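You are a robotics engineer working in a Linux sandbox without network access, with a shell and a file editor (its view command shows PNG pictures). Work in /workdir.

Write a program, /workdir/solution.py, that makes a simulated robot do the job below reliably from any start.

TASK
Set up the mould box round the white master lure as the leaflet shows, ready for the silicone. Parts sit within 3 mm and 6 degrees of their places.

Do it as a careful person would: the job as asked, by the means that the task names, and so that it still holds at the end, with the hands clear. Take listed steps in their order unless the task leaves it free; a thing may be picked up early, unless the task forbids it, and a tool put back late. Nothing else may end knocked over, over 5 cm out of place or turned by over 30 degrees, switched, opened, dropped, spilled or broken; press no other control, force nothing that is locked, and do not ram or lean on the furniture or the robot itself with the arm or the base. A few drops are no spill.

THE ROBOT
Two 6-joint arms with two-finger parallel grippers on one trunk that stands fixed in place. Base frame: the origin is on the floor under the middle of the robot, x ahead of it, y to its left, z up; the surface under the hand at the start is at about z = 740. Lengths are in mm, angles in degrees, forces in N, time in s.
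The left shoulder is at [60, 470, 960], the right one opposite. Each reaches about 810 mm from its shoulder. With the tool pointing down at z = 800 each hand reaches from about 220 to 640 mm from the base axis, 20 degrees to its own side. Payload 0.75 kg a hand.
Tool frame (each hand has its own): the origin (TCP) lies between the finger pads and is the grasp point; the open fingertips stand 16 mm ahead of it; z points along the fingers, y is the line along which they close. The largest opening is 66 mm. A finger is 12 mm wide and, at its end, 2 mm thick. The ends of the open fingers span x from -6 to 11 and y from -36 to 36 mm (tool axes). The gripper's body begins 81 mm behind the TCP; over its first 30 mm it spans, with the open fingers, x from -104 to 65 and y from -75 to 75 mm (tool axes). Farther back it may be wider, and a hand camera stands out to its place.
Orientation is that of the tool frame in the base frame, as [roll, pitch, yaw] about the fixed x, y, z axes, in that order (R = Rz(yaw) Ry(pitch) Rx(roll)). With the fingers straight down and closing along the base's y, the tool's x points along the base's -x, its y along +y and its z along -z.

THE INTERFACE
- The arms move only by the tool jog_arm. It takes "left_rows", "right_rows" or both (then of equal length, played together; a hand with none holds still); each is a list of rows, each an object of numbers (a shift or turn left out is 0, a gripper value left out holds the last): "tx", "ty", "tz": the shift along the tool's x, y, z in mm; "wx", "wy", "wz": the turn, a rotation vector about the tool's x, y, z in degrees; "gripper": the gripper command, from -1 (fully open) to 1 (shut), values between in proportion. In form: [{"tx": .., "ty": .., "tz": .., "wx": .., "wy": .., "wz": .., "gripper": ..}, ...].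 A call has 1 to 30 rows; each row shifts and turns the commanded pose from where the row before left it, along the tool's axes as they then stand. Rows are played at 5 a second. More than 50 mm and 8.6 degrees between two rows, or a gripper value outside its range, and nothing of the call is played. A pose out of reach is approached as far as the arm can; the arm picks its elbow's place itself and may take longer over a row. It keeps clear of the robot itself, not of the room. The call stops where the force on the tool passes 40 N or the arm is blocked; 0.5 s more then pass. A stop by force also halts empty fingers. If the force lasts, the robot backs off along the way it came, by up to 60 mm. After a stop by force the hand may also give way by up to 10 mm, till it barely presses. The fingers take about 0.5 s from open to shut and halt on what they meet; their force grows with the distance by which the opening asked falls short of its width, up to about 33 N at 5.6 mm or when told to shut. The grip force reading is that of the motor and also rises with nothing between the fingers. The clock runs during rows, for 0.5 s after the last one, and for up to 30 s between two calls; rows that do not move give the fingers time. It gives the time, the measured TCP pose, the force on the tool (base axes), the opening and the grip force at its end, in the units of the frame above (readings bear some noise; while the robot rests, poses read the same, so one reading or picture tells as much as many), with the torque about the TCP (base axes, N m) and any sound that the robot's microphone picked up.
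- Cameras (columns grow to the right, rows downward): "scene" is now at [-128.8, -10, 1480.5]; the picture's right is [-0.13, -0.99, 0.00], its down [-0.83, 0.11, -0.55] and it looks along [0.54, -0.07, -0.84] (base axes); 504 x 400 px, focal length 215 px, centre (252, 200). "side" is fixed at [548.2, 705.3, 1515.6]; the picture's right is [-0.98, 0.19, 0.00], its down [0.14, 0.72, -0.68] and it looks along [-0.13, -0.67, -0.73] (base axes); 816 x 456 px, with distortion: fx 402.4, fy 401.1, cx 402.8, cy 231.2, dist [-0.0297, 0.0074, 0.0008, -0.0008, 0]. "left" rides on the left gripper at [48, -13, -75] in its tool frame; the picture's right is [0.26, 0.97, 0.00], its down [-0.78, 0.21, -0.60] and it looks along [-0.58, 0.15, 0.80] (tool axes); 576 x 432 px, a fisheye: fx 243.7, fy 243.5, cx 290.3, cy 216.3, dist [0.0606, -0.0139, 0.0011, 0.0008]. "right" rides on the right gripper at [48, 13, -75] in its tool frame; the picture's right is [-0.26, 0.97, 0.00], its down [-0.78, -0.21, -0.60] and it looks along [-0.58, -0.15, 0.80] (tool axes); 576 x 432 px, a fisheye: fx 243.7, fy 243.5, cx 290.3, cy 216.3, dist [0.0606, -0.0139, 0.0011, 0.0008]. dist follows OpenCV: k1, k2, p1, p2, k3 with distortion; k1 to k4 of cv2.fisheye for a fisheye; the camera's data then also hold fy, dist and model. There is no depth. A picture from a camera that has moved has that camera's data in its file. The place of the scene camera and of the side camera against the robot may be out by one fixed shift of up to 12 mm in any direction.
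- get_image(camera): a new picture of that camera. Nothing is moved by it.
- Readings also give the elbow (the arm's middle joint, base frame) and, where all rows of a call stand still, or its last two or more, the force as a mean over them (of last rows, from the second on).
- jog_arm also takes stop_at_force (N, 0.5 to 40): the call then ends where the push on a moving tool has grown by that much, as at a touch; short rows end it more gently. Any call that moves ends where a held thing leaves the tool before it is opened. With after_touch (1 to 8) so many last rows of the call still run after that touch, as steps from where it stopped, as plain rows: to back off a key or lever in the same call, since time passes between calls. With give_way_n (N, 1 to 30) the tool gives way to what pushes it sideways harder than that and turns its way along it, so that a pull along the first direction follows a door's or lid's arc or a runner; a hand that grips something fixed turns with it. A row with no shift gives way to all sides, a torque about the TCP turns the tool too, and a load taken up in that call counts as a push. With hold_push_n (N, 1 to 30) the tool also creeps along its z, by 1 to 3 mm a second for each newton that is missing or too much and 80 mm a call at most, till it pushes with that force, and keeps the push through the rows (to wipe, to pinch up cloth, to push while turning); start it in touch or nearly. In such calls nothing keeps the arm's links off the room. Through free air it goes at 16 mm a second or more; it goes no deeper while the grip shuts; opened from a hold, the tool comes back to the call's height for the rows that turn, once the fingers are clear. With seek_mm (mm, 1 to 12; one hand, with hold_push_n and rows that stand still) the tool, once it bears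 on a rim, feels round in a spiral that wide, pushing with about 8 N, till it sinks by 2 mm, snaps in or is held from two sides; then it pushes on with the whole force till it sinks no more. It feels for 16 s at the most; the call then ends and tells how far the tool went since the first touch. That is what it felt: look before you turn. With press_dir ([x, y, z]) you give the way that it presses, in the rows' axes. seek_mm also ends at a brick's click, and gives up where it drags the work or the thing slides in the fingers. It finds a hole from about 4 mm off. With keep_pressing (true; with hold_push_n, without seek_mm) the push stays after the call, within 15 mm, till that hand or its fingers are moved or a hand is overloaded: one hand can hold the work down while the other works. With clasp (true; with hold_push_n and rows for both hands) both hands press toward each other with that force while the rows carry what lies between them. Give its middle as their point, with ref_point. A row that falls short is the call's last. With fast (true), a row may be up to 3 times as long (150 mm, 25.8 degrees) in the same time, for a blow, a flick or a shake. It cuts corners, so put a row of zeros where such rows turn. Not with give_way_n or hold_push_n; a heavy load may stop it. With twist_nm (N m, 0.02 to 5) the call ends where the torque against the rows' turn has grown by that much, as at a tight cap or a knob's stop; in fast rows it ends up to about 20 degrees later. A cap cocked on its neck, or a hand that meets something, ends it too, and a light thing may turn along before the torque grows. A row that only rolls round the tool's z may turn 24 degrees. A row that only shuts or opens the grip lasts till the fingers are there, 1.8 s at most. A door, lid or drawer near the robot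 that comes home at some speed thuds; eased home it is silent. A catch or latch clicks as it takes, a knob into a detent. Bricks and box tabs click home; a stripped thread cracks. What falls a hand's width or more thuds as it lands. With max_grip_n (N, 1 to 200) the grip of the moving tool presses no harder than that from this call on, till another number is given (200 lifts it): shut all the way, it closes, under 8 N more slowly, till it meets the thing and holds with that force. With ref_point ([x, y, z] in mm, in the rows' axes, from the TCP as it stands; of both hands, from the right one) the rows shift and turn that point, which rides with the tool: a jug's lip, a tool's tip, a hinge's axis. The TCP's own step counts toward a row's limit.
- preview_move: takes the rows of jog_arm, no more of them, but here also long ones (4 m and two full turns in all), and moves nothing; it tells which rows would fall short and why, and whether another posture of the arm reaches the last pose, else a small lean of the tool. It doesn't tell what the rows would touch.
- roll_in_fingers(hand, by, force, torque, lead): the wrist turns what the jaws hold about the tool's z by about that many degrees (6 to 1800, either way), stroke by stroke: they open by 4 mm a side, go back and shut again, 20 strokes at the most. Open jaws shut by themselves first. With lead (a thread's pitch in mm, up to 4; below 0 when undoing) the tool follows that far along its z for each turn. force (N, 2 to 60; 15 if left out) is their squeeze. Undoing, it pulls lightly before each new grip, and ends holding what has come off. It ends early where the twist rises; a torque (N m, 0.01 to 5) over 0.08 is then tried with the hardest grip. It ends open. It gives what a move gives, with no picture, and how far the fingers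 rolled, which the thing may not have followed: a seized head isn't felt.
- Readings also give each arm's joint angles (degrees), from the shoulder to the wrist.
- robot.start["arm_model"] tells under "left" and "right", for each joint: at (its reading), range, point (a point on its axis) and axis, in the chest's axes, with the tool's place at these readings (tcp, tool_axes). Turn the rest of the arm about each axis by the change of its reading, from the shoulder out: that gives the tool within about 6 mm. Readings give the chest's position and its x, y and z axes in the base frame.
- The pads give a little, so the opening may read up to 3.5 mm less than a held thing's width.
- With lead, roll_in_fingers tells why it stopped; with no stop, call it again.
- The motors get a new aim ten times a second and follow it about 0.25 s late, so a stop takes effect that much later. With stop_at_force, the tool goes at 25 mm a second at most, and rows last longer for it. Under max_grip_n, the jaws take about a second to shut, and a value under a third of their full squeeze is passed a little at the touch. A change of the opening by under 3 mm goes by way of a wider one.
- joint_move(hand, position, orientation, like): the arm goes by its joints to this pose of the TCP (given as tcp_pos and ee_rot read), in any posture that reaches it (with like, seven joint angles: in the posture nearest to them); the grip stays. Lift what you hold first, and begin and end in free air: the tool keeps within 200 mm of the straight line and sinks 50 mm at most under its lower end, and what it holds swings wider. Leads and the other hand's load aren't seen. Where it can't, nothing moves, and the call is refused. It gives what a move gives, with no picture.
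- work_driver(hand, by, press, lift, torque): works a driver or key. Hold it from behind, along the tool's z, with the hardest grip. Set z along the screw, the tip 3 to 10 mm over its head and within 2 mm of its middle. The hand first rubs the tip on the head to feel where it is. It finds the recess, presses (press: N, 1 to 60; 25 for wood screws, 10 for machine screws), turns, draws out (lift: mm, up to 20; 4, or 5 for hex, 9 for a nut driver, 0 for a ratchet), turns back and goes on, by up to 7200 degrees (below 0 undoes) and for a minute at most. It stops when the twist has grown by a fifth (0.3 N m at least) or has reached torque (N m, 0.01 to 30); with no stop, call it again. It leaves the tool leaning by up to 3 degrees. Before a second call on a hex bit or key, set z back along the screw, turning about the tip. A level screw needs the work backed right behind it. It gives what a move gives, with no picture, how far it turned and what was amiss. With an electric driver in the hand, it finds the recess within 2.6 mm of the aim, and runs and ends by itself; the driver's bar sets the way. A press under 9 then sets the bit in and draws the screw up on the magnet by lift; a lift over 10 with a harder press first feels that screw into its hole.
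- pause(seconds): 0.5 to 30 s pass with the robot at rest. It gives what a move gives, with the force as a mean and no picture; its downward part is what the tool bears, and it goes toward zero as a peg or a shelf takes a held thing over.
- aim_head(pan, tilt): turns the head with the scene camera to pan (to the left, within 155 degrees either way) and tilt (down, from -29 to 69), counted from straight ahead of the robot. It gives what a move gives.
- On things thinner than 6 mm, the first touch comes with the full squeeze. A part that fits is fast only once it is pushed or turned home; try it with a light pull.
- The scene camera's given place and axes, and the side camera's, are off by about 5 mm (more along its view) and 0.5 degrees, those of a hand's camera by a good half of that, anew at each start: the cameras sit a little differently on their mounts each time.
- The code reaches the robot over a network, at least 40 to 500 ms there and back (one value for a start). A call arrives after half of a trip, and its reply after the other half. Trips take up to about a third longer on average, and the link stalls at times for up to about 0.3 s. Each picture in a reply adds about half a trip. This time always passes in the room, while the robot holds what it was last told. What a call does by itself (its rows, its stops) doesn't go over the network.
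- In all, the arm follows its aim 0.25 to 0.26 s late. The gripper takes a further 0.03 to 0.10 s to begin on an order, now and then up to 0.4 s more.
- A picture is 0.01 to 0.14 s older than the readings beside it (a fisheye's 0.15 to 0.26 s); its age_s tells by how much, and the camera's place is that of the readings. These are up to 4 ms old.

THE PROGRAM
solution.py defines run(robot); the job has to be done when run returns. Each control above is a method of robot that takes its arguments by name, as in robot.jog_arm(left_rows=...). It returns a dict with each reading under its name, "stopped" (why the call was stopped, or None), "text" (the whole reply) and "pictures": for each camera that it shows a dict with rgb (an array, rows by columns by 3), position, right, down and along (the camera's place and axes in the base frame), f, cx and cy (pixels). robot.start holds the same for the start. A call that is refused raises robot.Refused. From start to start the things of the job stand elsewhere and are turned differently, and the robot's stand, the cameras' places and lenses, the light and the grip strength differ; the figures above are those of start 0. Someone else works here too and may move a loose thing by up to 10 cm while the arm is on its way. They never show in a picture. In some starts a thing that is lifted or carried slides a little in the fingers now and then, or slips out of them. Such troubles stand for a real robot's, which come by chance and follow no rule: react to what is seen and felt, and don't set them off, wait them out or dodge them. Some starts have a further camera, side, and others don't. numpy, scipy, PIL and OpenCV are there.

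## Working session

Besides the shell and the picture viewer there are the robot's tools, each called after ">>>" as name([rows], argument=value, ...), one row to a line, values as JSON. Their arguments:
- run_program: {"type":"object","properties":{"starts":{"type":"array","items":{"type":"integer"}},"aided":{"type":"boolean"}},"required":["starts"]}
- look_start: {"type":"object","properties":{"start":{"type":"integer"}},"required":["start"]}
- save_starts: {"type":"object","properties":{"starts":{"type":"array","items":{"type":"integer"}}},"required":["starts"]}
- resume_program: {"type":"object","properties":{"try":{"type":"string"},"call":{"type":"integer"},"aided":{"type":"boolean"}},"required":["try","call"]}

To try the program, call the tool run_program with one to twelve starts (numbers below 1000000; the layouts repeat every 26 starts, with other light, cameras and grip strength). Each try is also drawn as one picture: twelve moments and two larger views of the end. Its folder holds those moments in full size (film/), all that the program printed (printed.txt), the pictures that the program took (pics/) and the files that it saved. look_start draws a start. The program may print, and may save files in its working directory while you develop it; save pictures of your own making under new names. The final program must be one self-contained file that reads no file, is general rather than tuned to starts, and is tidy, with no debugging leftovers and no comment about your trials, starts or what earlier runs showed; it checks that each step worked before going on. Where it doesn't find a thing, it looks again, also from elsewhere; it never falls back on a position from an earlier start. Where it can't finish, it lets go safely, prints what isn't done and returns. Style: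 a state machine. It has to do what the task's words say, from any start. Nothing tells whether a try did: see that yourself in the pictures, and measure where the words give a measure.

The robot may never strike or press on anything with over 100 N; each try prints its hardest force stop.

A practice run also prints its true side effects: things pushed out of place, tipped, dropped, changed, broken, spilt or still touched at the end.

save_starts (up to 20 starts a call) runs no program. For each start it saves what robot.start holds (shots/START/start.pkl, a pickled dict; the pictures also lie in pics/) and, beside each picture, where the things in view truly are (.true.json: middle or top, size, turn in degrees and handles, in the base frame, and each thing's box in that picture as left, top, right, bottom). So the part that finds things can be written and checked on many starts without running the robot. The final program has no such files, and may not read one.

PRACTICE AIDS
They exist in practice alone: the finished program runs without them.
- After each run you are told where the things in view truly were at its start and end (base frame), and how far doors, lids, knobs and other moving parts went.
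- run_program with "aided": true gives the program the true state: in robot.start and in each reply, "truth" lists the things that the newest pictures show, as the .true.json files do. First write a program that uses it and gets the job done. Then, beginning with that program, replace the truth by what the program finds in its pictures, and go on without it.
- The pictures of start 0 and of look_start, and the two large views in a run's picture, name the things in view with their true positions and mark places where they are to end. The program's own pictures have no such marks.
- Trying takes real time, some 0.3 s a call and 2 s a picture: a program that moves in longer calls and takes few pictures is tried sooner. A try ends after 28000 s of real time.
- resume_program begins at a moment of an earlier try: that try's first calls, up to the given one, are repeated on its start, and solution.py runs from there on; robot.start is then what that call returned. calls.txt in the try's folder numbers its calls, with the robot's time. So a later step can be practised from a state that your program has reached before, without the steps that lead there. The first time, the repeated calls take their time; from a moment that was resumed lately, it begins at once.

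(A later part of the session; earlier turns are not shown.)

```bash
cd /workdir && cat parts/50_arm.py parts/55_calibration.py parts/57_finder.py
```

```text
# ---------------------------------------------------------------- one arm

ROW_KEYS = ('tx', 'ty', 'tz', 'wx', 'wy', 'wz')
SAG, SAG_PER_LOAD = np.array([0, .1, .27, 0, 0, 0]), np.array([0, .18, 0, 0, 0, 0])
FRICTION, FRICTION_PER_LOAD = np.array([.17, .3, .33, .18, .14, .15]), np.array([0, .13, 0, 0, 0, 0])
BACK_OFF = np.array([.25, .45, .5, .4, .4, .4])
HIGHEST_AIMS = np.array([180, 69.8, 180, 180, 180, 180])
FULLY_OPEN, FULL_FORCE = 66., 200


class Setback(Exception):
    """A step did not go as it should."""


def grip_command(opening):
    return float(np.clip(1 - 2 * opening / FULLY_OPEN, -1, 1))


def tool_jacobian(hand, q, point):
    """How a point riding on the tool (mm) and the tool's turn (degrees) follow the joints."""
    _, axes, points = links(hand, q)
    return np.vstack([np.radians(np.cross(axes, point - points)).T, axes.T])


class Arm:
    """An arm with its calibration, its hand camera and the allowance for its joints' friction."""

    def __init__(self, robot, hand):
        self.robot, self.hand = robot, hand
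        self.errors = np.zeros(15)
        self.read(robot.start)
        self.aim, self.sag, self.sense = self.joints.copy(), np.zeros(6), np.zeros(6)
        self.lens = View(robot.start['pictures'][hand])
        tool = forward(hand, self.joints)
        self.told_mount = pose(tool[:3, :3].T @ self.lens.pose[:3, :3], CAMERA_AT * (1, HANDS[hand], 1))
        self.told_shift = self.lens.eye - (tool @ self.told_mount)[:3, 3]
        self.home = inverse(hand, pose(ry(5) @ DOWN, (300, -470 * HANDS[hand], 960)))
        self.mount, self.tint = self.told_mount.copy(), np.zeros(3)
        self.part, self.width, self.hold, self.gripped = None, 0., None, None

    def read(self, reply):
        """Joint angles that agree best with both the joint and the pose readings."""
        hand = self.hand
        q = np.delete(np.array(reply[hand + '_joint angles'], float), 2)
        T, told = forward(hand, q), Rotation.from_euler('xyz', reply[hand + '_ee_rot'], degrees=True).as_matrix()
        miss = np.r_[reply[hand + '_tcp_pos'] - T[:3, 3], rotvec(told @ T[:3, :3].T)]
        J = tool_jacobian(hand, q, T[:3, 3])
        self.joints = q + np.linalg.solve(J.T @ J + np.eye(6), J.T @ miss)
        self.opening, self.reply = reply[hand + '_opening'], reply

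    def ends(self, errors):
        """The errors of the shoulder's place and of the tool's, as poses before and after the joints."""
        base = shift(shoulder(self.hand))
        return base @ step(errors[6:12]) @ inv(base), shift(errors[12:])

    def tool_at(self, q, errors=None):
        errors = self.errors if errors is None else errors
        before, after = self.ends(errors)
        return before @ forward(self.hand, q + errors[:6]) @ after

    def joints_for(self, T):
        before, after = self.ends(self.errors)
        return inverse(self.hand, inv(before) @ T @ inv(after)) - self.errors[:6]

    @property
    def tool(self):
        return self.tool_at(self.joints)

    @property
    def holding(self):
        return bool(self.part) and self.opening > max(self.width - 8, 1.5)

    def things(self):
        """Shape and pose of the hand and of what it holds."""
        tool = self.tool
        return [(HAND_BODY, tool), *finger_poses(tool, self.opening)] + ([(self.part.kind.shape, tool @ self.hold)] if self.part else [])

    def look(self):
        view = View(self.robot.get_image(camera=self.hand)['pictures'][self.hand])
        q = inverse(self.hand, shift(-self.told_shift) @ view.pose @ inv(self.told_mount))
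        self.joints = self.joints if np.abs(q - self.joints).max() > 3 else q
        view.arm, view.joints, view.opening = self, self.joints, self.opening
        return self.place_view(view)

    def place_view(self, view):
        view.mount, view.pose = self.mount, self.tool_at(view.joints) @ self.mount
        return view

    def imagine(self, tool):
        """A view that tells what the camera would take in with the open hand at that pose."""
        view = copy.copy(self.lens)
        view.arm, view.opening, view.mount, view.pose = self, FULLY_OPEN, self.mount, tool @ self.mount
        return view

    def play(self, aims, opening=None, **options):
        """Leads the joints' aims through the list; returns False if the robot broke the move off."""
        rows, q = [], self.aim
        for goal in np.minimum(aims, HIGHEST_AIMS):
            for count in itertools.count(1):
                tools = [forward(self.hand, q + (goal - q) * i / count) for i in range(count + 1)]
                steps = np.array([gap(a, b) for a, b in zip(tools, tools[1:])])
                if max(norm(steps[:, :3], axis=1).max() / 40, norm(steps[:, 3:], axis=1).max() / 8,
                       np.abs(goal - q).max() / count / 9) < 1:
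                    break
            rows += [dict(zip(ROW_KEYS, s.round(6).tolist())) for s in steps]
            q = goal
        if opening is not None:
            rows[0]['gripper'] = grip_command(opening)
        for first in range(0, len(rows), 30):
            reply = self.robot.jog_arm(**{self.hand + '_rows': rows[first:first + 30]}, **options)
            self.read(reply)
            if reply['stopped'] or 'short by' in reply['text']:
                self.aim, self.sense = self.joints.copy(), np.zeros(6)
                return False
        self.aim = q
        return True

    def lag(self, q, sense):
        """How far the joints come to rest from their aims after moving in the given senses."""
        load = gravity_load(self.hand, q)[1]
        return self.sag + SAG + SAG_PER_LOAD * load - sense * (FRICTION + FRICTION_PER_LOAD * load)

    def follow(self, waypoints, rest=1, free=True, **options):
        """Takes the joints themselves through the waypoints, aiming past each by its friction."""
        q, sense, aims = self.joints, self.sense, []
        moving = np.abs(np.array(waypoints) - q).max(0) > .07
        for goal in waypoints:
            turned = np.where(np.abs(goal - q) > .02, np.sign(goal - q), sense) * moving
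            if np.abs(self.lag(q, turned) - self.lag(q, sense)).max() > .5:
                aims.append(q - self.lag(q, turned * .85))
            aims.append(goal - self.lag(goal, turned))
            q, sense = goal, turned
        done = self.play(aims + aims[-1:] * rest, **options)
        if done:
            self.sense, miss = sense, np.clip(self.joints - q, -.8, .8)
            self.sag = self.sag + (free and sense[1] > 0) * moving * miss * (.25 + .6 * miss ** 2 / (miss ** 2 + .12))
        return done

    def poise(self, tool, **options):
        """Comes to rest at a pose with each joint last turning as it will on the way down from there."""
        goal = self.joints_for(tool)
        back = goal - np.where(self.joints_for(shift(0, 0, -5) @ tool) - goal < -.02, -1, 1) * BACK_OFF
        return self.follow([back, back, goal], **options)

    def slide(self, tool, **options):
        """Takes the tool straight to a pose."""
        start = self.tool
        way = gap(start, tool)
        count = 1 + int(max(norm(way[:3]) / 12, norm(way[3:]) / 6))
        return self.follow([self.joints_for(start @ step(way * (i + 1) / count)) for i in range(count)], **options)

    def grip(self, opening, force=FULL_FORCE):
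        if abs(opening - self.opening) > 1.5:
            self.play([self.aim] * 3, opening, max_grip_n=force)

    def settle(self, q):
        """Goes by the joints to a posture, after which the aim is known again."""
        T = forward(self.hand, q)
        self.read(self.robot.joint_move(hand=self.hand, position=T[:3, 3].tolist(), like=np.insert(q, 2, 0).tolist(),
                                        orientation=Rotation.from_matrix(T[:3, :3]).as_euler('xyz', degrees=True).tolist()))
        self.aim, self.sense = q.copy(), np.zeros(6)


# ---------------------------------------------------------------- calibration

def calibrate_mount(arm, views):
    """Finds where the camera sits on the hand from the open fingers that it sees."""
    fixed = [copy.copy(view) for view in views]
    for view in fixed:
        view.arm, view.pose = None, arm.told_mount
    spread = spread_about(np.eye(4), arm.told_mount, (2.5, 2.5, 2.5, .15, .15, .2))
    match = locate(finger_outline(views[0].opening), np.eye(4), fixed, spread, tries=3)
    if match.score > .6:
        arm.mount = inv(match.pose) @ arm.told_mount


class Calibration:
    """Adjusts the arms' errors and the places of flat landmarks together, to fit all sightings of them."""

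    ARM_PRIOR = np.repeat([3, 3, 1.5, .3, .5], 3)
    LANDMARK_PRIOR = np.array([25, 25, 8.])
    NOISE = np.diag([.4, .4, .4, .1, .1, .1]) ** 2

    def __init__(self, arms, landmarks):
        self.arms, self.landmarks, self.sightings = list(arms), dict(landmarks), []
        self.prior = np.r_[np.tile(self.ARM_PRIOR, 2), np.tile(self.LANDMARK_PRIOR, len(landmarks))]
        self.values, self.covariance = np.zeros(len(self.prior)), np.diag(self.prior ** 2)

    def columns(self, name):
        first = 30 + 3 * list(self.landmarks).index(name)
        return slice(first, first + 3)

    def pose_of(self, name):
        x, y, yaw = self.values[self.columns(name)]
        return nudge(self.landmarks[name], np.array([x, y, 0, 0, 0, yaw]))

    def slopes(self, arm, joints, name):
        """How the landmark seems to step aside, in its own axes, with each of the unknowns."""
        T, J, first = self.pose_of(name), np.zeros((6, len(self.values))), 15 * self.arms.index(arm)
        J[:, first:first + 6] = tool_jacobian(arm.hand, joints + arm.errors[:6], T[:3, 3])
        J[:, first + 6:first + 12] = np.eye(6)
        J[:3, first + 9:first + 12] = np.radians(np.cross(np.eye(3), T[:3, 3] - shoulder(arm.hand))).T
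        J[:3, first + 12:first + 15] = arm.tool_at(joints)[:3, :3]
        J[:, self.columns(name)] = -np.eye(6)[:, [0, 1, 5]]
        return np.kron(np.eye(2), T[:3, :3].T) @ J

    def spread(self, view, name):
        J = self.slopes(view.arm, view.joints, name)
        return np.linalg.cholesky(J @ self.covariance @ J.T + 4 * self.NOISE)

    def add(self, view, name, match):
        doubt = 2 * np.linalg.inv(match.information + 1e-4 * np.eye(6)) + self.NOISE
        self.sightings.append((view.arm, view.joints, name, inv(view.tool) @ match.pose, np.linalg.inv(doubt)))
        for _ in range(3):
            self.adjust()

    def adjust(self):
        H, slope = np.diag(self.prior ** -2), self.values / self.prior ** 2
        for arm, joints, name, seen, weight in self.sightings:
            miss, J = gap(self.pose_of(name), arm.tool_at(joints) @ seen), self.slopes(arm, joints, name)
            weight = weight / np.sqrt(1 + miss @ weight @ miss / 12)
            H, slope = H + J.T @ weight @ J, slope + J.T @ weight @ miss
        self.covariance = np.linalg.inv(H)
        self.values = self.values - self.covariance @ slope
        for i, arm in enumerate(self.arms):
            arm.errors = self.values[15 * i:15 * i + 15]

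    def sight(self, view, name, shape, blockers=()):
        """Looks for a landmark in a view and learns from it if it is plainly there."""
        match = locate(shape, self.pose_of(name), [view.arm.place_view(view)], self.spread(view, name), blockers, tries=2)
        plain = match.count > 80 and match.score > .55
        if plain:
            self.add(view, name, match)
        return plain


# ---------------------------------------------------------------- finding things

def table_tint(views):
    """The colour that a camera gives to the grey table."""
    points = np.array(list(itertools.product(range(300, 700, 12), range(-600, 460, 12), [TABLE])))
    tints = []
    for view in views:
        seen = view.colours(view.project(points[view.sees(points, grow=4)])[None])[0]
        seen = seen[seen[:, 2] > np.percentile(seen[:, 2], 90) - .35]
        tints.append(np.median(seen[seen[:, 1] < np.percentile(seen[:, 1], 30) + .06], 0))
    return np.median(tints, 0)


def blurred(image, millimetres):
    return cv2.GaussianBlur(image, (0, 0), millimetres / Overhead.PITCH)


def paleness(red, yellow, light):
    around = cv2.morphologyEx(blurred(light, 2), cv2.MORPH_OPEN, np.ones((35, 35), np.uint8))
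    return ramp(light - around, .06, .25) * ramp(-yellow, -.16, -.08)


def glint(red, yellow, light):
    detail = np.abs(light - blurred(light, 3))
    return ramp(blurred(detail * ramp(-yellow, -.3, -.15), 3), .01, .09)


STAINS = {
    'plate': lambda red, yellow, light: ramp(-red - yellow, .02, .14) * ramp(-light, 0, .3) * ramp(red - yellow, -.2, -.1),
    'wood': lambda red, yellow, light: ramp(yellow, .08, .17) * ramp(red, .04, .1),
    'bed': lambda red, yellow, light: ramp(yellow - red, .22, .36) * ramp(-red, .1, .2),
    'wedge': lambda red, yellow, light: ramp(red - .8 * yellow, .28, .5),
    'peg': lambda red, yellow, light: ramp(yellow - 1.5 * red, .1, .28) * ramp(yellow, .3, .55) * ramp(red, -.05, .05),
    'wall': lambda red, yellow, light: ramp(red, .3, .42) * ramp(yellow - .6 * red, -.05, .08) * ramp(red - .55 * yellow, 0, .1),
    'print': lambda red, yellow, light: ramp(np.abs(light - blurred(light, 18)), .04, .16),
    'lure': paleness, 'post': glint}


class Overhead:
    """Views laid flat on a level plane, leaving out where they show the given things."""

    PITCH = 1.5

    def __init__(self, views, low, high, z, things=()):
        xs, ys = (np.arange(a, b, self.PITCH) for a, b in zip(low, high))
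        self.points = np.stack(np.meshgrid(xs, ys, [z], indexing='ij'), -1)[:, :, 0]
        self.layers, coarse = [], self.points[1::3, 1::3]
        for view in views:
            sight = coarse - view.eye
            ground = view.eye + sight * (view.eye[2] - TABLE - 1) / (view.eye[2] - z)
            seen = view.sees(ground.reshape(-1, 3), things, 3).reshape(coarse.shape[:2])
            weight = seen * (view.eye[2] - z) / norm(sight, axis=-1) ** 3 * 1e5
            if weight.max() > .3:
                pixels = cv2.resize(view.project(coarse), None, fx=3, fy=3)[:len(xs), :len(ys)]
                weight = cv2.resize(weight, None, fx=3, fy=3)[:len(xs), :len(ys)]
                self.layers.append(((view.colours(pixels) - view.arm.tint).astype(np.float32), weight.astype(np.float32) ** 2))
        self.points = self.points[:3 * coarse.shape[0], :3 * coarse.shape[1]]

    def stain(self, name):
        """How much each spot looks like the named stuff, the nearer views counting more."""
        total, weights = np.zeros((2, *self.points.shape[:2]), np.float32)
        for colours, weight in self.layers:
            total += weight * STAINS[name](*np.moveaxis(colours, -1, 0))
            weights += weight
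        return total / (weights + .02)

    def peaks(self, name, outline, yaws, count, least, allowed=1):
        """The places and turns at which an outline best takes in the stain."""
        stain, size = self.stain(name), int(norm(outline, axis=1).max() / self.PITCH) + 10
        merit, best_yaw = np.zeros((2, *stain.shape), np.float32)
        for yaw in yaws:
            inside = np.zeros((2 * size + 1, 2 * size + 1), np.float32)
            cv2.fillPoly(inside, [np.round(outline @ rz(yaw)[1::-1, :2].T / self.PITCH + size).astype(np.int32)], 1)
            around = cv2.dilate(inside, np.ones((15, 15), np.uint8)) - inside
            fit = cv2.filter2D(stain, -1, inside / inside.sum() - .5 * around / around.sum(), borderType=cv2.BORDER_CONSTANT) * allowed
            best_yaw[fit > merit], merit = yaw, np.maximum(fit, merit)
        found = []
        while len(found) < count and merit.max() > least:
            at = np.unravel_index(merit.argmax(), merit.shape)
            found.append(Match(pose(rz(best_yaw[at]), self.points[at]), score=merit[at]))
            near = np.abs(apply(inv(found[-1].pose), self.points)[..., :2]) < 1.3 * np.abs(outline).max(0) + 5
            merit[near.all(-1)] = 0
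        return found


WORKSPACE = np.array([(225., -720), (870, 560)])


def rough_landmarks(views):
    """First guesses at the plate and the two boards."""
    overhead = Overhead(views, (270, -650), (720, 500), BOARD + 5)
    plates = overhead.peaks('plate', rectangle(135, 60), range(0, 180, 5), 1, .05)
    boards = overhead.peaks('wood', rectangle(145, 120), range(-40, 41, 4), 2, .3)
    if len(plates) + len(boards) < 3:
        raise Setback('the plate and the two boards were not all seen')
    walls = overhead.stain('wall')
    boards.sort(key=lambda board: walls[norm(overhead.points - board.pose[:3, 3], axis=-1) < 120].mean())
    return {name: pose(peak.pose[:3, :3], (*peak.pose[:2, 3], z)) for name, peak, z in zip(
        LANDMARKS, plates + boards, (TABLE + PLATE_TOP, BOARD, BOARD))}


def nearest_views(views, point, count, blockers=()):
    seeing = [view for view in views if view.sees((point + np.r_[np.eye(3), -np.eye(3)] * 6), blockers).mean() > .6]
    return sorted(seeing, key=lambda view: norm(view.eye - point))[:count]


def merit(match):
    return match.score * match.count / (match.count + 15)


def best_match(shape, guesses, views, sigmas, blockers=(), finalists=3):
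    """Fits a shape from each guess roughly, and the most promising of them exactly."""
    rough = [search(shape, T, views, upright_spread(T, sigmas), blockers, (1, .4), 400) for T in guesses]
    best = sorted(rough, key=lambda m: -m.score)[:finalists]
    return max((locate(shape, m.pose, views, upright_spread(m.pose, np.array(sigmas) * .5), blockers) for m in best), key=merit)


def find_surroundings(scene, views):
    """Adds the table with the wall at its right end, and the leaflet that stands behind the plate."""
    blockers = scene.things()
    corners = [shift(x, y, TABLE) for x in range(220, 400, 50) for y in range(-770, -580, 50)]
    scene.fixtures['room'] = ROOM, best_match(ROOM, corners, views, (20, 20, 0, 0, 0, .7), blockers).pose
    behind = scene.pose_of('plate')[:2, 3] + np.array([(80, -450), (450, 450)])
    for peak in Overhead(views, *behind, BOARD, blockers).peaks('print', rectangle(50, LEAFLET_HALF), range(-24, 25, 4), 1, .02):
        feet = [shift(0, 0, TABLE - BOARD) @ peak.pose @ shift(x, y, 0) for x in (-90, -70, -50) for y in (-25, 25)]
        facing = sorted(views, key=lambda view: -Edges(view, LEAFLET, feet[2]).count)[:6]
        scene.fixtures['leaflet'] = LEAFLET, best_match(LEAFLET, feet, facing, (10, 20, 0, 0, 0, 4), blockers, 4).pose


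def find_plate(scene, views):
    """Looks for the plate all over the table."""
    for peak in Overhead(views, *WORKSPACE, BOARD + 10).peaks('plate', rectangle(135, 60), range(0, 180, 5), 1, .03):
        guesses = [pose(peak.pose[:3, :3] @ R, (*peak.pose[:2, 3], TABLE + PLATE_TOP)) for R in turns(2)]
        T = min(guesses, key=lambda T: angle(T[:3, 0], scene.pose_of('plate')[:3, 0]))
        scene.move('plate', best_match(PLATE, [T] * 4, views, (8, 8, 0, 0, 0, 3)).pose)


def follow_board(scene, name, view):
    """Brings a board and the parts on it up to date from a view; tells whether it was plainly seen."""
    shape, T = scene.fixtures[name]
    match = locate(shape, T, [view], upright_spread(T, (4, 4, .5, .2, .2, 1.5)), scene.things([name]), 3)
    plain = match.score > .5 and match.count > 60
    if plain:
        scene.move(name, T @ step(gap(T, match.pose) * FLAT))
    return plain


Look = collections.namedtuple('Look', 'stain height outline yaws attitudes fallen', defaults=[()])
HALF_TURN = range(0, 180, 6)
LOOKS = {'bed': [Look('bed', 18, rectangle(100, 29), HALF_TURN, turns(2))],
         'lure': [Look('lure', 12, circle(1) * (72, 17), HALF_TURN, turns(2), BELLY_UP)],
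         'wedge': [Look('wedge', 12, circle(11), [0], turns(12) + [R @ rx(s * 100) for R in turns(8) for s in (1, -1)])],
         'peg': [Look('peg', 13, circle(5), [0], turns(1) + [R @ ry(90) for R in turns(10)])],
         'post': [Look('post', 58, circle(12), [0], turns(16)[:4]), Look('post', 17, rectangle(31, 11), HALF_TURN, [ry(90)])],
         'long wall': [Look('wall', 40, rectangle(97, 8), HALF_TURN, turns(1)), Look('wall', 8, rectangle(97, 25), HALF_TURN, [rx(90)])],
         'short wall': [Look('wall', 40, rectangle(26, 8), HALF_TURN, turns(1)), Look('wall', 8, rectangle(26, 25), HALF_TURN, [rx(90)])]}
LABEL = Shape([block((-141, -112), (-46, 46), (-9, 1))])


def rest_on(ground, kind, T):
    """The pose let down onto the ground, and whether the ground is level under it."""
    points = apply(T, kind.cloud)
    floors = np.maximum(ground.floor(points), TABLE)
    return shift(0, 0, floors.mean() - points[:, 2].min()) @ T, np.ptp(floors) < 1


def fit_resting(scene, kind, guesses, views, doubt, but=()):
    """The best fit of a part that rests near one of the guessed poses."""
    blockers = scene.things(but)
    ground = Obstacles(blockers)
    rested = [rest_on(ground, kind, T) for T in guesses]
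    views = nearest_views(views, rested[0][0][:3, 3] + 3 * Z, 4, blockers)
    if not views:
        return Match(guesses[0])
    turn = min(12, 80 * doubt / kind.shape.radius)
    lean = 0 if all(level for _, level in rested) else 4
    match = best_match(kind.shape, [T for T, _ in rested], views, (doubt, doubt, .5 + lean, .5 + lean, .5 + lean, turn), blockers)
    T, level = rest_on(ground, kind, match.pose)
    if level:
        upright = max(np.r_[np.eye(3), -np.eye(3)] @ T[:3, :3].T, key=lambda axis: axis[2])
        T = rest_on(ground, kind, pose(turn_onto(upright, Z) @ T[:3, :3], T[:3, 3]))[0]
    lean = (2 if kind.name == 'lure' else .3) if level else 5
    return locate(kind.shape, T if level else match.pose, views, upright_spread(T, (2, 2, .6 if level else 2, lean, lean, 3)), blockers)


def refit(scene, part, views, doubt):
    """A closer fit of a part that is already known; a lying peg is tried both ways round."""
    kind, blockers = part.kind, scene.things([part])
    lean = 2 if kind.name == 'lure' else .5
    sigmas = (doubt, doubt, .8, lean, lean, min(8, 60 * doubt / kind.shape.radius))
    yaws = (0, 180) if kind.name == 'peg' and abs(part.pose[2, 2]) < .5 else (0,)
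    near = max((locate(kind.shape, T, views, upright_spread(T, sigmas), blockers, 3)
                for T in (nudge(part.pose, np.r_[0, 0, 0, 0, 0, yaw]) for yaw in yaws)), key=merit)
    around = [shift(x, y, 0) @ near.pose for radius in (1.5, 3) for x, y in circle(radius * doubt, count=int(4 * radius))]
    far = best_match(kind.shape, around, views, sigmas, blockers, 4)
    return far if merit(far) > merit(near) + .05 else near


def candidates(scene, kind, look, views, count, on_plate):
    """Where the pictures have a part's colour and outline, on the table or else on the plate."""
    if on_plate:
        corners = apply(scene.pose_of('plate'), PLATE.corners)[:, :2]
        known = [(part.kind.shape, part.pose) for part in scene.parts if LOOKS[part.kind.name][0].stain == look.stain]
        overhead = Overhead(views, corners.min(0) - 60, corners.max(0) + 60, TABLE + 2 * PLATE_TOP + 6 + look.height, known)
        return overhead.peaks(look.stain, look.outline, look.yaws, count, .08)
    known = scene.things(['room', *LANDMARKS] + [part for part in scene.parts if 'wall' in part.kind.name != look.stain == 'post'])
    if look.stain in ('lure', 'post'):
        known += [scene.fixtures['plate']] + [(LABEL, scene.pose_of(name)) for name in ('parts board', 'walls board')]
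    overhead = Overhead(views, *WORKSPACE, TABLE + look.height, known)
    floors = Obstacles([scene.fixtures['room']]).floor(overhead.points.reshape(-1, 3))
    on_table = (floors.round() == TABLE).reshape(overhead.points.shape[:2]).astype(np.uint8)
    return overhead.peaks(look.stain, look.outline, look.yaws, count, .08, cv2.erode(on_table, np.ones((9, 9), np.uint8)))


def find_parts(scene, kind, views, count, on_plate=(False,)):
    """Matches for up to so many parts of a kind that the scene does not hold yet, the best first."""
    matches = []
    for look, where in itertools.product(LOOKS[kind.name], on_plate):
        for peak in candidates(scene, kind, look, views, count + 2, where):
            for attitudes in [look.attitudes] + [look.fallen] * bool(look.fallen and kind in scene.dropped):
                matches.append(fit_resting(scene, kind, [peak.pose @ pose(R) for R in attitudes], views, 4))
                matches[-1].score *= min(1, .5 + 1.5 * peak.score)
    found, known = [], [(kind.shape, part.pose) for part in scene.parts if part.kind is kind]
    for match in sorted(matches, key=lambda m: -m.score):
        taken = known + [(kind.shape, other.pose) for other in found]
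        if match.score > .42 and not (taken and Obstacles(taken).distance(apply(match.pose, kind.cloud * .6)).min() < 0):
            found.append(match)
    return found[:count]


def relocate(scene, part, views, doubt):
    """A closer fit of a known part; where that is poor, the part is sought afresh round its place, in any attitude."""
    match = refit(scene, part, views, doubt)
    if match.score < .7:
        rest = copy.copy(scene)
        rest.parts = [other for other in scene.parts if other is not part]
        for other in find_parts(rest, part.kind, views, 2, (False, True)):
            if norm(other.pose[:3, 3] - part.pose[:3, 3]) < 60 and merit(other) > merit(match) + .08:
                return other
    return match
```

```bash
cd /workdir && cat parts/60_planner.py parts/90_dev.py
```

```text
# ---------------------------------------------------------------- planning

CRUISE = 835.
EXTRA_LEG = 5.
TAKING, LEAVING = (16, 10, 6), (10, 7, 4.5)


class Stop(collections.namedtuple('Stop', 'arm pose grip askew width opening')):
    """A part's pose with the grip on it and the step by which the open fingers are askew to that."""

    @property
    def tool(self):
        return self.pose @ self.grip @ at_tip(self.askew)


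def drawn_back(arm, tools):
    """The two poses by which a hand leaves a meeting with the other: back along its fingers, then off to its own side."""
    back = tools @ shift(0, 0, -RISE)
    return back, shift(0, -80 * HANDS[arm.hand], 0) @ back


def awkwardness(arm, tools, slack=0.):
    return np.where(from_robot(tools) > 0, strain(arm.joints_for(tools), slack), np.inf)


def posture_costs(arm, kind, tools, widths, floor):
    """What speaks against each tool pose, apart from the things round it."""
    low = np.array([(x, s * y, z, r) for s in (1, -1) for x, y, z, r in (
        (-1.2, 2, 16, 0), (9, 2, 16, 0), (17.5, 30, -51, 10), (-27, 9, -57, 0))] + [(50, 0, -88, 18), (-88, 0, -108, 18)])
    above = (tools[..., 2, :3] @ low[:, :3].T + tools[..., 2, 3:] - low[:, 3]).min(-1) - np.abs(tools[..., 2, 1]) * widths / 2 - floor
    lean = np.degrees(np.arccos(np.clip(-tools[..., 2, 2], -1, 1)))
    pitched = at_tip(np.r_[0, 0, 0, 0, -kind.pitch, 0])
    awkward = np.maximum(awkwardness(arm, tools), awkwardness(arm, shift(0, 0, kind.rise) @ tools @ pitched, 5))
    return np.where(above > -.6, awkward + (lean / 40) ** 2, np.inf)


def elbow_room(obstacles, arm, tool, width, margins):
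    """The best opening with which to come down to, or go up from, a grip, and the cost of its tightness."""
    way = [shift(0, 0, z) @ tool for z in (0, 6, 14, 28, RISE)]
    body = obstacles.from_body(arm.hand, way[::2])
    if body < 3:
        return width, np.inf
    closed, options = obstacles.from_fingers(way[:1], width), []
    for margin in margins:
        opening = min(FULLY_OPEN, width + margin)
        room = min(closed, obstacles.from_fingers(way, opening))
        options.append(((max(4 - room, 0) / 2.2) ** 2 + (margins[0] - margin) / 8 if room > -.7 else np.inf, opening))
        if room >= min(4, closed):
            break
    cost, opening = min(options)
    return opening, cost + (max(14 - body, 0) / 7) ** 2


class Station:
    """Poses at which a part may be taken or left, with the cost of each arm, symmetry and grip there."""

    def __init__(self, kind, poses, arms, obstacles, margins, held=None, skews=None):
        self.kind, self.poses, self.arms, self.obstacles, self.margins = kind, np.array(poses), arms, obstacles, margins
        self.lift = shift(0, 0, kind.drop * (margins is LEAVING))
        self.grips, self.widths = (kind.grips, kind.widths) if held is None else (held.grip[None], np.array([held.width]))
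        self.skews = np.zeros((len(poses), 3)) if skews is None else np.array(skews)
        holds = kind.symmetries[:, None] @ self.grips @ shift(TIP)
        self.costs = np.zeros((len(arms), len(poses), *holds.shape[:2]), np.float32)
        for some in (slice(first, first + 40) for first in range(0, len(poses), 40)):
            floors = (self.poses[some, 2, :3] @ kind.cloud.T + self.poses[some, 2, 3:]).min(1)[:, None, None]
            tips = self.lift @ self.poses[some, None, None] @ holds
            tips[..., :3, :3] = np.array([rot(w) for w in self.skews[some]])[:, None, None] @ tips[..., :3, :3]
            for a, arm in enumerate(arms):
                self.costs[a, some] = posture_costs(arm, kind, tips @ shift(-TIP), self.widths, floors)
        self.costs += (norm(self.skews, axis=1) / 7 + 3 * self.skews.any(1))[:, None, None]
        self.best, self.stops = self.costs.min(2), {}

    def stop(self, a, k, g):
        """The stop for these choices; None if it had yet to be checked for room, which may have changed its cost."""
        s = self.costs[a, k, :, g].argmin()
        if (a, k, s, g) in self.stops:
            return self.stops[a, k, s, g]
        T, skew = self.poses[k] @ self.kind.symmetries[s], np.radians(norm(self.skews[k]))
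        width = self.widths[g] / np.cos(skew) + 10 * np.tan(skew)
        stop = Stop(self.arms[a], T, self.grips[g], np.r_[0, 0, 0, self.skews[k] @ (T @ self.grips[g])[:3, :3]], self.widths[g], None)
        opening, cost = elbow_room(self.obstacles, stop.arm, self.lift @ stop.tool, width, self.margins)
        self.stops[a, k, s, g] = stop._replace(opening=opening)
        self.costs[a, k, s, g] += cost if opening > width + 3 else np.inf
        self.best[a, k, g] = self.costs[a, k, :, g].min()
        return None

    def cheapest(self):
        while self.best.size and np.isfinite(self.best.min()):
            found = self.stop(*np.unravel_index(self.best.argmin(), self.best.shape))
            if found:
                return found
        return None

    def options(self, arm):
        """The cost and the best stop for each grip that the arm can use here."""
        a, found = self.arms.index(arm), []
        for g, grip_cost in enumerate(self.kind.grip_costs):
            stop = None
            while not stop and np.isfinite(self.best[a, :, g].min()):
                stop = self.stop(a, self.best[a, :, g].argmin(), g)
            found += [(self.best[a, :, g].min() + grip_cost, stop)] * bool(stop)
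        return found


def taking_station(scene, arms, part, but=()):
    kind, lying = part.kind, abs(part.pose[2, 2]) < .5
    skews = [Z * skew for skew in kind.skews if lying or kind.name != 'post' or abs(skew) < 20]
    skews += [part.pose[:3, 0] * roll for roll in kind.rolls[1:]]
    return Station(kind, [part.pose] * len(skews), arms, Obstacles(scene.things([part, *but])), TAKING, skews=skews)


def free_spots(scene, part, count=1200):
    """Poses on bare, level ground in which the part stands upright, or lies as it does now."""
    kind, ground, found = part.kind, Obstacles(scene.things([part])), []
    for R in [np.eye(3)] + [part.pose[:3, :3]] * int(abs(part.pose[2, 2]) < .5):
        cloud = kind.cloud @ R.T
        foot = np.vstack([cloud[:, :2] + 14 * unit(cloud[:, :2]), cloud[::3, :2], cloud[::3, :2] / 2, (0, 0)])
        xy = np.r_[RNG.uniform((260, -200), (600, 200), (3 * count, 2)), RNG.uniform((260, -520), (660, 460), (2 * count, 2))]
        spots = np.array([pose(rz(RNG.uniform(0, 360)), (x, y, 0)) for x, y in RNG.permutation(xy)])
        points = (foot @ spots[:, :2, :2].transpose(0, 2, 1) + spots[:, None, :2, 3]).reshape(-1, 2)
        floors = ground.floor(points).reshape(len(spots), -1)
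        level = (np.ptp(floors, axis=1) < .5) & np.isin(floors[:, 0].round(), (TABLE, BOARD))
        for other in (other for other in scene.parts if other is not part):
            at = np.einsum('nij,ni->nj', spots[:, :2, :2], other.pose[:2, 3] - spots[:, :2, 3])
            level &= (np.abs(at) > np.abs(cloud[:, :2]).max(0) + 24).any(1)
        spots[:, 2, 3] = floors[:, 0] - cloud[:, 2].min()
        found += list(spots[level][:max(150, 2 * count * 105 // (len(kind.symmetries) * len(kind.grips)))] @ pose(R))
    return found


def cheapest_chain(start, seat, spots=None):
    """The cost and the stops of the best way to the seat, by up to two spots where the part is set down between."""
    grip_costs = start.kind.grip_costs
    while True:
        held, rested = [start.best.min(1) + grip_costs], []
        for _ in range(2 if spots and len(spots.poses) else 0):
            rested.append((held[-1][:, None] + spots.best).min((0, 2)) + EXTRA_LEG)
            held.append((rested[-1][:, None] + spots.best).min(1) + grip_costs)
        totals = np.array(held) + seat.best.min(1)
        if not np.isfinite(totals.min()):
            return np.inf, []
        legs, a, g = np.unravel_index(totals.argmin(), totals.shape)
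        chain = [(seat, a, seat.best[a, :, g].argmin(), g)]
        for leg in reversed(range(legs)):
            k = (rested[leg] + spots.best[a, :, g]).argmin()
            chain.append((spots, a, k, g))
            a, g = np.unravel_index((held[leg] + spots.best[:, k]).argmin(), held[leg].shape)
            chain.append((spots, a, k, g))
        chain.append((start, a, start.best[a, :, g].argmin(), g))
        stops = [station.stop(a, k, g) for station, a, k, g in reversed(chain)]
        if all(stops):
            return totals.min(), stops


def pairing_costs(kind, gives, takes):
    """The cost of each grip of one hand with each symmetry and grip of the other; infinite where the hands would meet."""
    def balls(stops, symmetries):
        sets = [(stop.grip, hand_balls(stop.width + 12)) for _, stop in stops]
        return np.array([[apply(S @ grip, b[:, :3]) for grip, b in sets] for S in symmetries], np.float32)

    radii, theirs = hand_balls(0)[:, 3], balls(takes, kind.symmetries)
    room = np.array([(cdist(theirs.reshape(-1, 3), own) - radii).min(1).reshape(theirs.shape[:3]) - radii
                     for own in balls(gives, [np.eye(4)])[0]]).min(3)
    costs = np.array([cost for cost, _ in gives])[:, None, None] + [cost for cost, _ in takes]
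    return np.where(room > 3, costs + 2 * ramp(-room, -20, -3), np.inf)


def meeting_poses(grips, count=300):
    """Poses in the air for a part with the left and the right hand on it, each wrist toward its own side."""
    left, right = (apply(grip, (0, 0, -WRIST_TO_TCP)) for grip in grips)
    across = unit(left - right)
    up = unit(np.cross(np.cross(across, left + right), across))
    R = Rotation.from_rotvec(RNG.normal(size=(count, 3)) * (20, 25, 25), degrees=True).as_matrix()
    poses = np.tile(np.eye(4), (count, 1, 1))
    poses[:, :3, :3] = R @ np.array([np.cross(across, up), across, up])
    poses[:, :3, 3] = RNG.uniform((330, -100, 860), (500, 100, 980), (count, 3))
    return poses


def plan_hand_over(scene, part, gives, taker, seat):
    """How the part is best passed to the other hand: the cost, the giver's choice, and both hands' stops in the air."""
    kind, giver = part.kind, gives[0][1].arm
    takes = seat.options(taker)
    if not takes and seat.options(giver):
        relays = [(cost, Stop(taker, None, grip, None, width, None)) for cost, grip, width in zip(kind.grip_costs, kind.grips, kind.widths)]
        takes = [(cost + EXTRA_LEG, stop) for cost, (_, stop) in zip(pairing_costs(kind, relays, seat.options(giver)).min((1, 2)), relays)]
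    best, obstacles = (np.inf, None, None, None), Obstacles(scene.things([part]))
    costs = pairing_costs(kind, gives, takes) if takes else np.zeros(0)
    for flat in np.argsort(costs, axis=None)[:400]:
        i, s, j = np.unravel_index(flat, costs.shape)
        if not costs[i, s, j] < best[0] - 1:
            break
        give, take, S = gives[i][1], takes[j][1], kind.symmetries[s]
        grips = {giver: give.grip, taker: S @ take.grip}
        poses = meeting_poses([grips[arm] for arm in seat.arms])
        awkward = sum(awkwardness(arm, tools) / 3 for arm, grip in grips.items() for tools in (poses @ grip, *drawn_back(arm, poses @ grip)))
        awkward[(poses[:, 2, :3] @ kind.cloud.T).min(1) + poses[:, 2, 3] < CRUISE] = np.inf
        T, cost = poses[awkward.argmin()], costs[i, s, j] + awkward.min()
        if cost < best[0] and min(obstacles.from_body(arm.hand, [T @ grip]) for arm, grip in grips.items()) > 20:
            best = cost, give, *(Stop(arm, at, stop.grip, np.zeros(6), stop.width, min(FULLY_OPEN, stop.width + 14))
                                 for arm, at, stop in ((giver, T, give), (taker, T @ S, take)))
    return best


Errand = collections.namedtuple('Errand', 'part place take spot passed')


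def plan_detour(scene, arms, part, place, start, seat, limit):
    """A way for a part that no hand takes straight to its seat at less than the limit: by the table or from hand to hand."""
    if not part.kind.wall:
        spots = Station(part.kind, free_spots(scene, part), arms, start.obstacles, TAKING[:2])
        stops = cheapest_chain(start, seat, spots)[1]
        if stops:
            return Errand(part, place, stops[0], stops[1].pose if len(stops) > 2 else None, False)
    ways = [plan_hand_over(scene, part, start.options(giver), taker, seat) for giver, taker in (arms, arms[::-1]) if start.options(giver)]
    cost, take, _, _ = min(ways, key=lambda way: way[0], default=(np.inf,) * 4)
    return Errand(part, place, take, None, True) if cost + EXTRA_LEG < limit else None


def plan(scene, arms, parts, places):
    """Shares out the parts among the places; gives the errand to do first."""
    starts = [taking_station(scene, arms, part) for part in parts]
    around = Obstacles(scene.things(parts if len(parts) == 1 else ()))
    seats = [Station(place.kind, scene.seats(place), arms, around, LEAVING) for place in places]
    chains = [[cheapest_chain(start, seat) for seat in seats] for start in starts]
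    costs = np.array([[min(cost, 2 * EXTRA_LEG + 4) for cost, _ in row] for row in chains])
    for i, j in sorted(zip(*linear_sum_assignment(costs)), key=lambda pair: -costs[pair]):
        cost, stops = chains[i][j]
        errand = cost > EXTRA_LEG + 1 and plan_detour(scene, arms, parts[i], places[j], starts[i], seats[j], cost)
        if errand or stops:
            return errand or Errand(parts[i], places[j], stops[0], None, False)
    return None


def plan_clearing(scene, arms, part):
    """A loose neighbour that keeps the hands from a part, with the errand that takes it well out of the way."""
    loose = sorted((other for other in scene.parts if not other.place), key=lambda other: norm(other.pose[:3, 3] - part.pose[:3, 3]))
    for other in loose[1:4] * (not taking_station(scene, arms, part).cheapest()):
        if taking_station(scene, arms, part, [other]).cheapest():
            busy = np.array([thing.pose[:3, 3] for thing in scene.parts])
            spots = sorted(free_spots(scene, other), key=lambda T: -norm(busy - T[:3, 3], axis=1).min())
            start = taking_station(scene, arms, other)
            stops = cheapest_chain(start, Station(other.kind, spots[:len(spots) // 3], arms, start.obstacles, TAKING[:2]))[1]
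            if stops:
                return Errand(other, None, stops[0], stops[1].pose, False)
    return None


def carried_points(arm):
    tips = [TIP + (x, y, 0) for x in (-5, 5) for y in (-35, 35)]
    return np.vstack([tips, apply(arm.hold, arm.part.kind.cloud)]) if arm.part else np.array(tips)


def raised(arm, q, height):
    """The posture straight above q in which all that the hand carries is at least so high."""
    T = arm.tool_at(q)
    lift = height - apply(T, carried_points(arm))[:, 2].min()
    if lift < 3:
        return q
    q = arm.joints_for(shift(0, 0, lift) @ T)
    stretch = max(24 - q[2], 0)
    return np.clip(q + stretch * np.array([0, -.5, 1, 0, -.5, 0]), (-170, -90, 0, -170, 14, -172), (170, 90, 160, 170, 112, 172))


def way_room(obstacles, arm, postures):
    """The least distance from anything that the hand keeps on its way through the postures."""
    tools = [arm.tool_at(a + (b - a) * share) for a, b in zip(postures, postures[1:])
             for share in np.linspace(0, 1, 2 + int(np.abs(b - a).max() / 2.5))]
    carried = obstacles.distance(np.vstack([apply(T, carried_points(arm)) for T in tools])).min()
    return min(carried, obstacles.from_fingers(tools, arm.opening), obstacles.from_body(arm.hand, tools), from_robot(np.array(tools)).min() + 18)


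def route(things, arm, goal):
    """Joint waypoints that lead over all the things to the goal."""
    obstacles, ways = Obstacles(things), []
    ends = min(way_room(obstacles, arm, [q, q]) for q in (arm.joints, goal))
    far = norm(arm.tool_at(goal)[:3, 3] - arm.tool[:3, 3]) > 40 or np.abs(goal - arm.joints).max() > 12
    for detour, height in itertools.product((0, .5, 1), (0, CRUISE, CRUISE + 40, CRUISE + 90)[int(far):]):
        first, last = raised(arm, arm.joints, height), raised(arm, goal, height)
        middle = raised(arm, (first + last) / 2 * (1 - detour) + detour * np.r_[(first + last)[0] / 2, arm.home[1:3], (first + last)[3:] / 2], height)
        way = [first, *[middle] * (detour > 0), last, last, goal]
        room = way_room(obstacles, arm, [arm.joints] + way)
        crossing = way_room(obstacles, arm, way[:-1])
        if room > min(8, ends - 1.5) and crossing > (18 if far else min(8, ends - 1.5)):
            return way
        ways.append((min(room + 8, crossing), way))
    room, way = max(ways, key=lambda option: option[0])
    if room < 4:
        raise Setback('there is no clear way for the arm')
    return way


def viewpoint(scene, arms, points, distances, but=()):
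    """The arm and posture that show the most of the points, from the nearest."""
    options = []
    for arm in arms:
        leans = RNG.normal(size=(500, 2)) * 20
        R = Rotation.from_rotvec(np.c_[leans, np.zeros(500)], degrees=True) * Rotation.from_rotvec(RNG.uniform(-180, 180, (500, 1)) * Z, degrees=True)
        tools = np.tile(np.eye(4), (500, 1, 1))
        tools[:, :3, :3] = R.as_matrix() @ DOWN
        ahead = np.c_[np.full(500, 30), np.zeros(500), RNG.uniform(*distances, 500) - 75]
        tools[:, :3, 3] = RNG.choice(points, 500) - np.einsum('nij,nj->ni', tools[:, :3, :3], ahead)
        costs = awkwardness(arm, tools)
        options += [(arm, tools[i], costs[i]) for i in np.flatnonzero(costs < 2)[:120]]

    def gain(option, blockers=()):
        arm, tool, cost = option
        view = arm.imagine(tool)
        near = np.minimum(1.2 * distances[0] / norm(points - view.eye, axis=1), 1) ** 2
        return (view.sees(points, blockers, 2) * near).sum() / (1 + .15 * cost)

    obstacles = Obstacles(scene.things())
    clear = (o for o in sorted(options, key=gain, reverse=True)
             if min(obstacles.from_fingers([o[1]], FULLY_OPEN), obstacles.from_body(o[0].hand, [o[1]])) > 20)
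    best = max(itertools.islice(clear, 12), key=lambda o: gain(o, scene.things(but)), default=None)
    return best and best[:2]




# ================================================================ DEV ONLY
import resource, pickle, time, os, sys, traceback
np.set_printoptions(suppress=True, linewidth=220, precision=1, floatmode='fixed')
DEV = dict(limit=1500, skip=())
_LOG, _EV, _S = open('log.txt', 'w', buffering=1), [], dict(clock=0, truth=[], calls=0, pics=0, job=None, t0=time.time())
_NAMES = {'parting bed': 'bed', 'master lure': 'lure', 'sprue wedge': 'wedge', 'brass key peg': 'peg', 'grooved corner post': 'post',
          'long mould wall': 'long wall', 'short mould wall': 'short wall', 'mould plate': 'plate'}
_SH = {id(k.shape): n for n, k in KINDS.items()} | {id(s): n for n, s in LANDMARKS.items()} | {id(ROOM): 'room', id(LEAFLET): 'leaflet'}
def _note(*a): print('%6.1f c%d' % (_S['clock'], _S['calls']), *a, file=_LOG)
class _Stop(Exception): pass
class _Proxy:
    def __init__(s, r): s.r, s.start, s.Refused = r, r.start, r.Refused
    def __getattr__(s, n):
        def call(**k):
            if _S['clock'] > DEV['limit']: raise _Stop()
            r = getattr(s.r, n)(**k); _S['calls'] += 1; _S['clock'] = r.get('clock', _S['clock']); _S['truth'] = r.get('truth') or _S['truth']
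            if n == 'get_image': _S['pics'] += 1
            if r.get('stopped') or 'seek_mm' in k or 'short by' in r['text'] or 'heard' in r['text'] or 'sound' in r['text']:
                _note('   !', n, r.get('stopped'), ' / '.join(l for l in r['text'].split('\n') if not l.startswith(('left_', 'right_', 'chest', 'head', 'clock', 'truth')))[:420])
            _EV.append(('call', _S['calls'], n, {a: b for a, b in k.items() if 'rows' not in a}, {a: b for a, b in r.items() if a not in ('pictures', 'text', 'truth')}))
            return r
        return call
def _true(name, T):
    c = [t for t in _S['truth'] if _NAMES.get(t['name']) == name]
    return min(c, key=lambda t: norm(T[:3, 3] - t['centre'])) if c else None
def _rel(name, T):
    """truth of a part against its seat, in the true plate's frame"""
    t, p, P = _true(name, T), _true('plate', T), _S['job'].scene.fixtures['plate'][1]
    if not t or not p: return 'T?'
    return 'TRUE %s t%d' % (np.array(t['centre']) - p['centre'] - (T[:3, 3] - P[:3, 3]), t['tilt'])
_look = Arm.look
def _look2(s):
    v = _look(s); v.n = _S['pics']; v.call = _S['calls']
    _EV.append(('view', v.n, s.hand, v.joints, v.opening, v.pose.copy(), s.mount, s.tint, cv2.imencode('.jpg', v.rgb, [1, 96])[1], (v.focal, v.centre, v.dist), _S['truth'])); return v
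Arm.look = _look2
_locate = locate
def locate(shape, T, views, spread, blockers=(), tries=1):
    m = _locate(shape, T, views, spread, blockers, tries)
    if len(views) == 1 and hasattr(views[0], 'n'): _EV.append(('match', views[0].n, _SH.get(id(shape)), T, m.pose, m.score, m.count, views[0].pose.copy(), spread)); _S['m', _SH.get(id(shape))] = m
    return m
def _wrap(name, after):
    f = getattr(Job, name)
    def g(s, *a, **k):
        _S['job'] = s
        try: r = f(s, *a, **k)
        except Setback as e:
            if name.upper() in State.__members__: _note(name.upper(), 'SETBACK', e, 'p%d' % _S['pics'])
            raise
        after(s, r); return r
    setattr(Job, name, g)
def _sc(n): m = _S.get(('m', n)); return '%.2f/%d' % (m.score, m.count) if m else '-'
def _survey(s, r):
    _note('SURVEY', 'p%d' % _S['pics'], len(s.calibration.sightings), 'sightings', s.calibration.values[:30], 'real %.0f' % (time.time() - _S['t0']), os.cpu_count())
    for n, (_, T) in s.scene.fixtures.items(): _note('  ', n, T[:3, 3], '%.1f' % heading(T[:, 0]))
    _note('  ', *['%s %s t%.0f;' % (p.kind.name, p.pose[:3, 3].round().astype(int), angle(p.pose[:3, 2], Z)) for p in s.scene.parts])
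    _EV.append(('scene', {n: T for n, (_, T) in s.scene.fixtures.items()}, [(p.kind.name, p.pose) for p in s.scene.parts], s.calibration.values))
    s.scene.steps = [st for st in s.scene.steps if st[0].kind.name not in DEV['skip']]
def _choose(s, r):
    if r is State.APPROACH: _note('CHOOSE', s.part.kind.name, s.part.pose[:3, 3], '->', s.place and s.place.poses[0][:2, 3], *['%s tilt%.0f%s o%.0f%s' % (x.arm.hand[0], angle(x.tool[:3, 2], -Z) * np.sign(-x.tool[2, 0]), ' SKEW%s' % x.askew[3:] if x.askew.any() else '', x.opening, apply(x.grip, TIP).round().astype(int)) for x in s.stops])
def _hold(s): return gap(shift(TIP), s.arm.hold @ s.stops[0].grip @ shift(TIP))
def _approach(s, r):
    t = _true(s.part.kind.name, s.part.pose); _note('APPROACH', r.name, 'p%d' % _S['pics'], _sc(s.part.kind.name), s.part.pose[:3, 3], t and t['centre'])
_wrap('survey', _survey); _wrap('choose', _choose); _wrap('approach', _approach)
_wrap('check_hold', lambda s, r: _S.__setitem__('hold', 'hold %s %s o%.1f' % (_hold(s), _sc(s.part.kind.name), s.arm.opening)))
_wrap('grasp', lambda s, r: _note('GRASP', 'p%d' % _S['pics'], _S['hold'], 'F', s.arm.reply[s.arm.hand + '_grasp_force']))
def _seat(s): return s.scene.base_of(s.place) @ s.seat_pose
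_wrap('hover', lambda s, r: _note('    hover', -s.offset(s.drift @ _seat(s))))
_wrap('sink', lambda s, r: _note('    sink ', -s.offset(s.drift @ _seat(s)), 'F', s.arm.reply[s.arm.hand + '_wrist_force']))
_wrap('observe_seat', lambda s, r: _note('  obs p%d' % _S['pics'], -s.offset(r), _sc('plate'), _S['hold'], _rel(s.part.kind.name, _seat(s))))
for _n in ('search', 'carry', 'seat', 'set_down', 'inspect', 'recover', 'finish'): _wrap(_n, lambda s, r, n=_n: n in ('carry', 'seat') or _note(n.upper(), r and r.name, 'p%d' % _S['pics']))
_wrap('check', lambda s, r: _note('CHECK', s.part.kind.name, 'p%d' % _S['pics'], _sc(s.part.kind.name), _rel(s.part.kind.name, s.part.pose)))
_judge = Job.judge
def _judge2(s, part, views):
    m, ok = _judge(s, part, views); off = misfit(part.kind, m.pose, part.pose)
    _note('  judge', part.kind.name, ok, '%.2f/%d' % (m.score, m.count), -off, np.array(foot_moves(part.kind, part.pose, off)), _sc('plate'), _rel(part.kind.name, part.pose)); return m, ok
Job.judge = _judge2
_slide = Job.slide
def _slide2(s, tool, **k):
    _slide(s, tool, **k)
    if sys._getframe(1).f_code.co_name == 'tuck_in': _note('    tuck', gap(s.drift @ _seat(s), s.arm.tool @ s.arm.hold), 'F', s.arm.reply[s.arm.hand + '_wrist_force'], 'o', s.arm.opening, s.arm.reply[s.arm.hand + '_grasp_force'])
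Job.slide = _slide2
def run(robot):
    try: Job(_Proxy(robot)).run()
    except _Stop: _note('TIME UP')
    except Exception: _note(traceback.format_exc()); print(traceback.format_exc()[-150:])
    finally:
        pickle.dump(_EV, open('ev.pkl', 'wb')); j = _S['job']
        print('placed', sum(p.part is not None for p in j.scene.places), 'clock', _S['clock'], 'real %.0f cpu %.0f' % (time.time() - _S['t0'], time.process_time()), 'pics', _S['pics'], 'MB', resource.getrusage(0).ru_maxrss // 1024)
```

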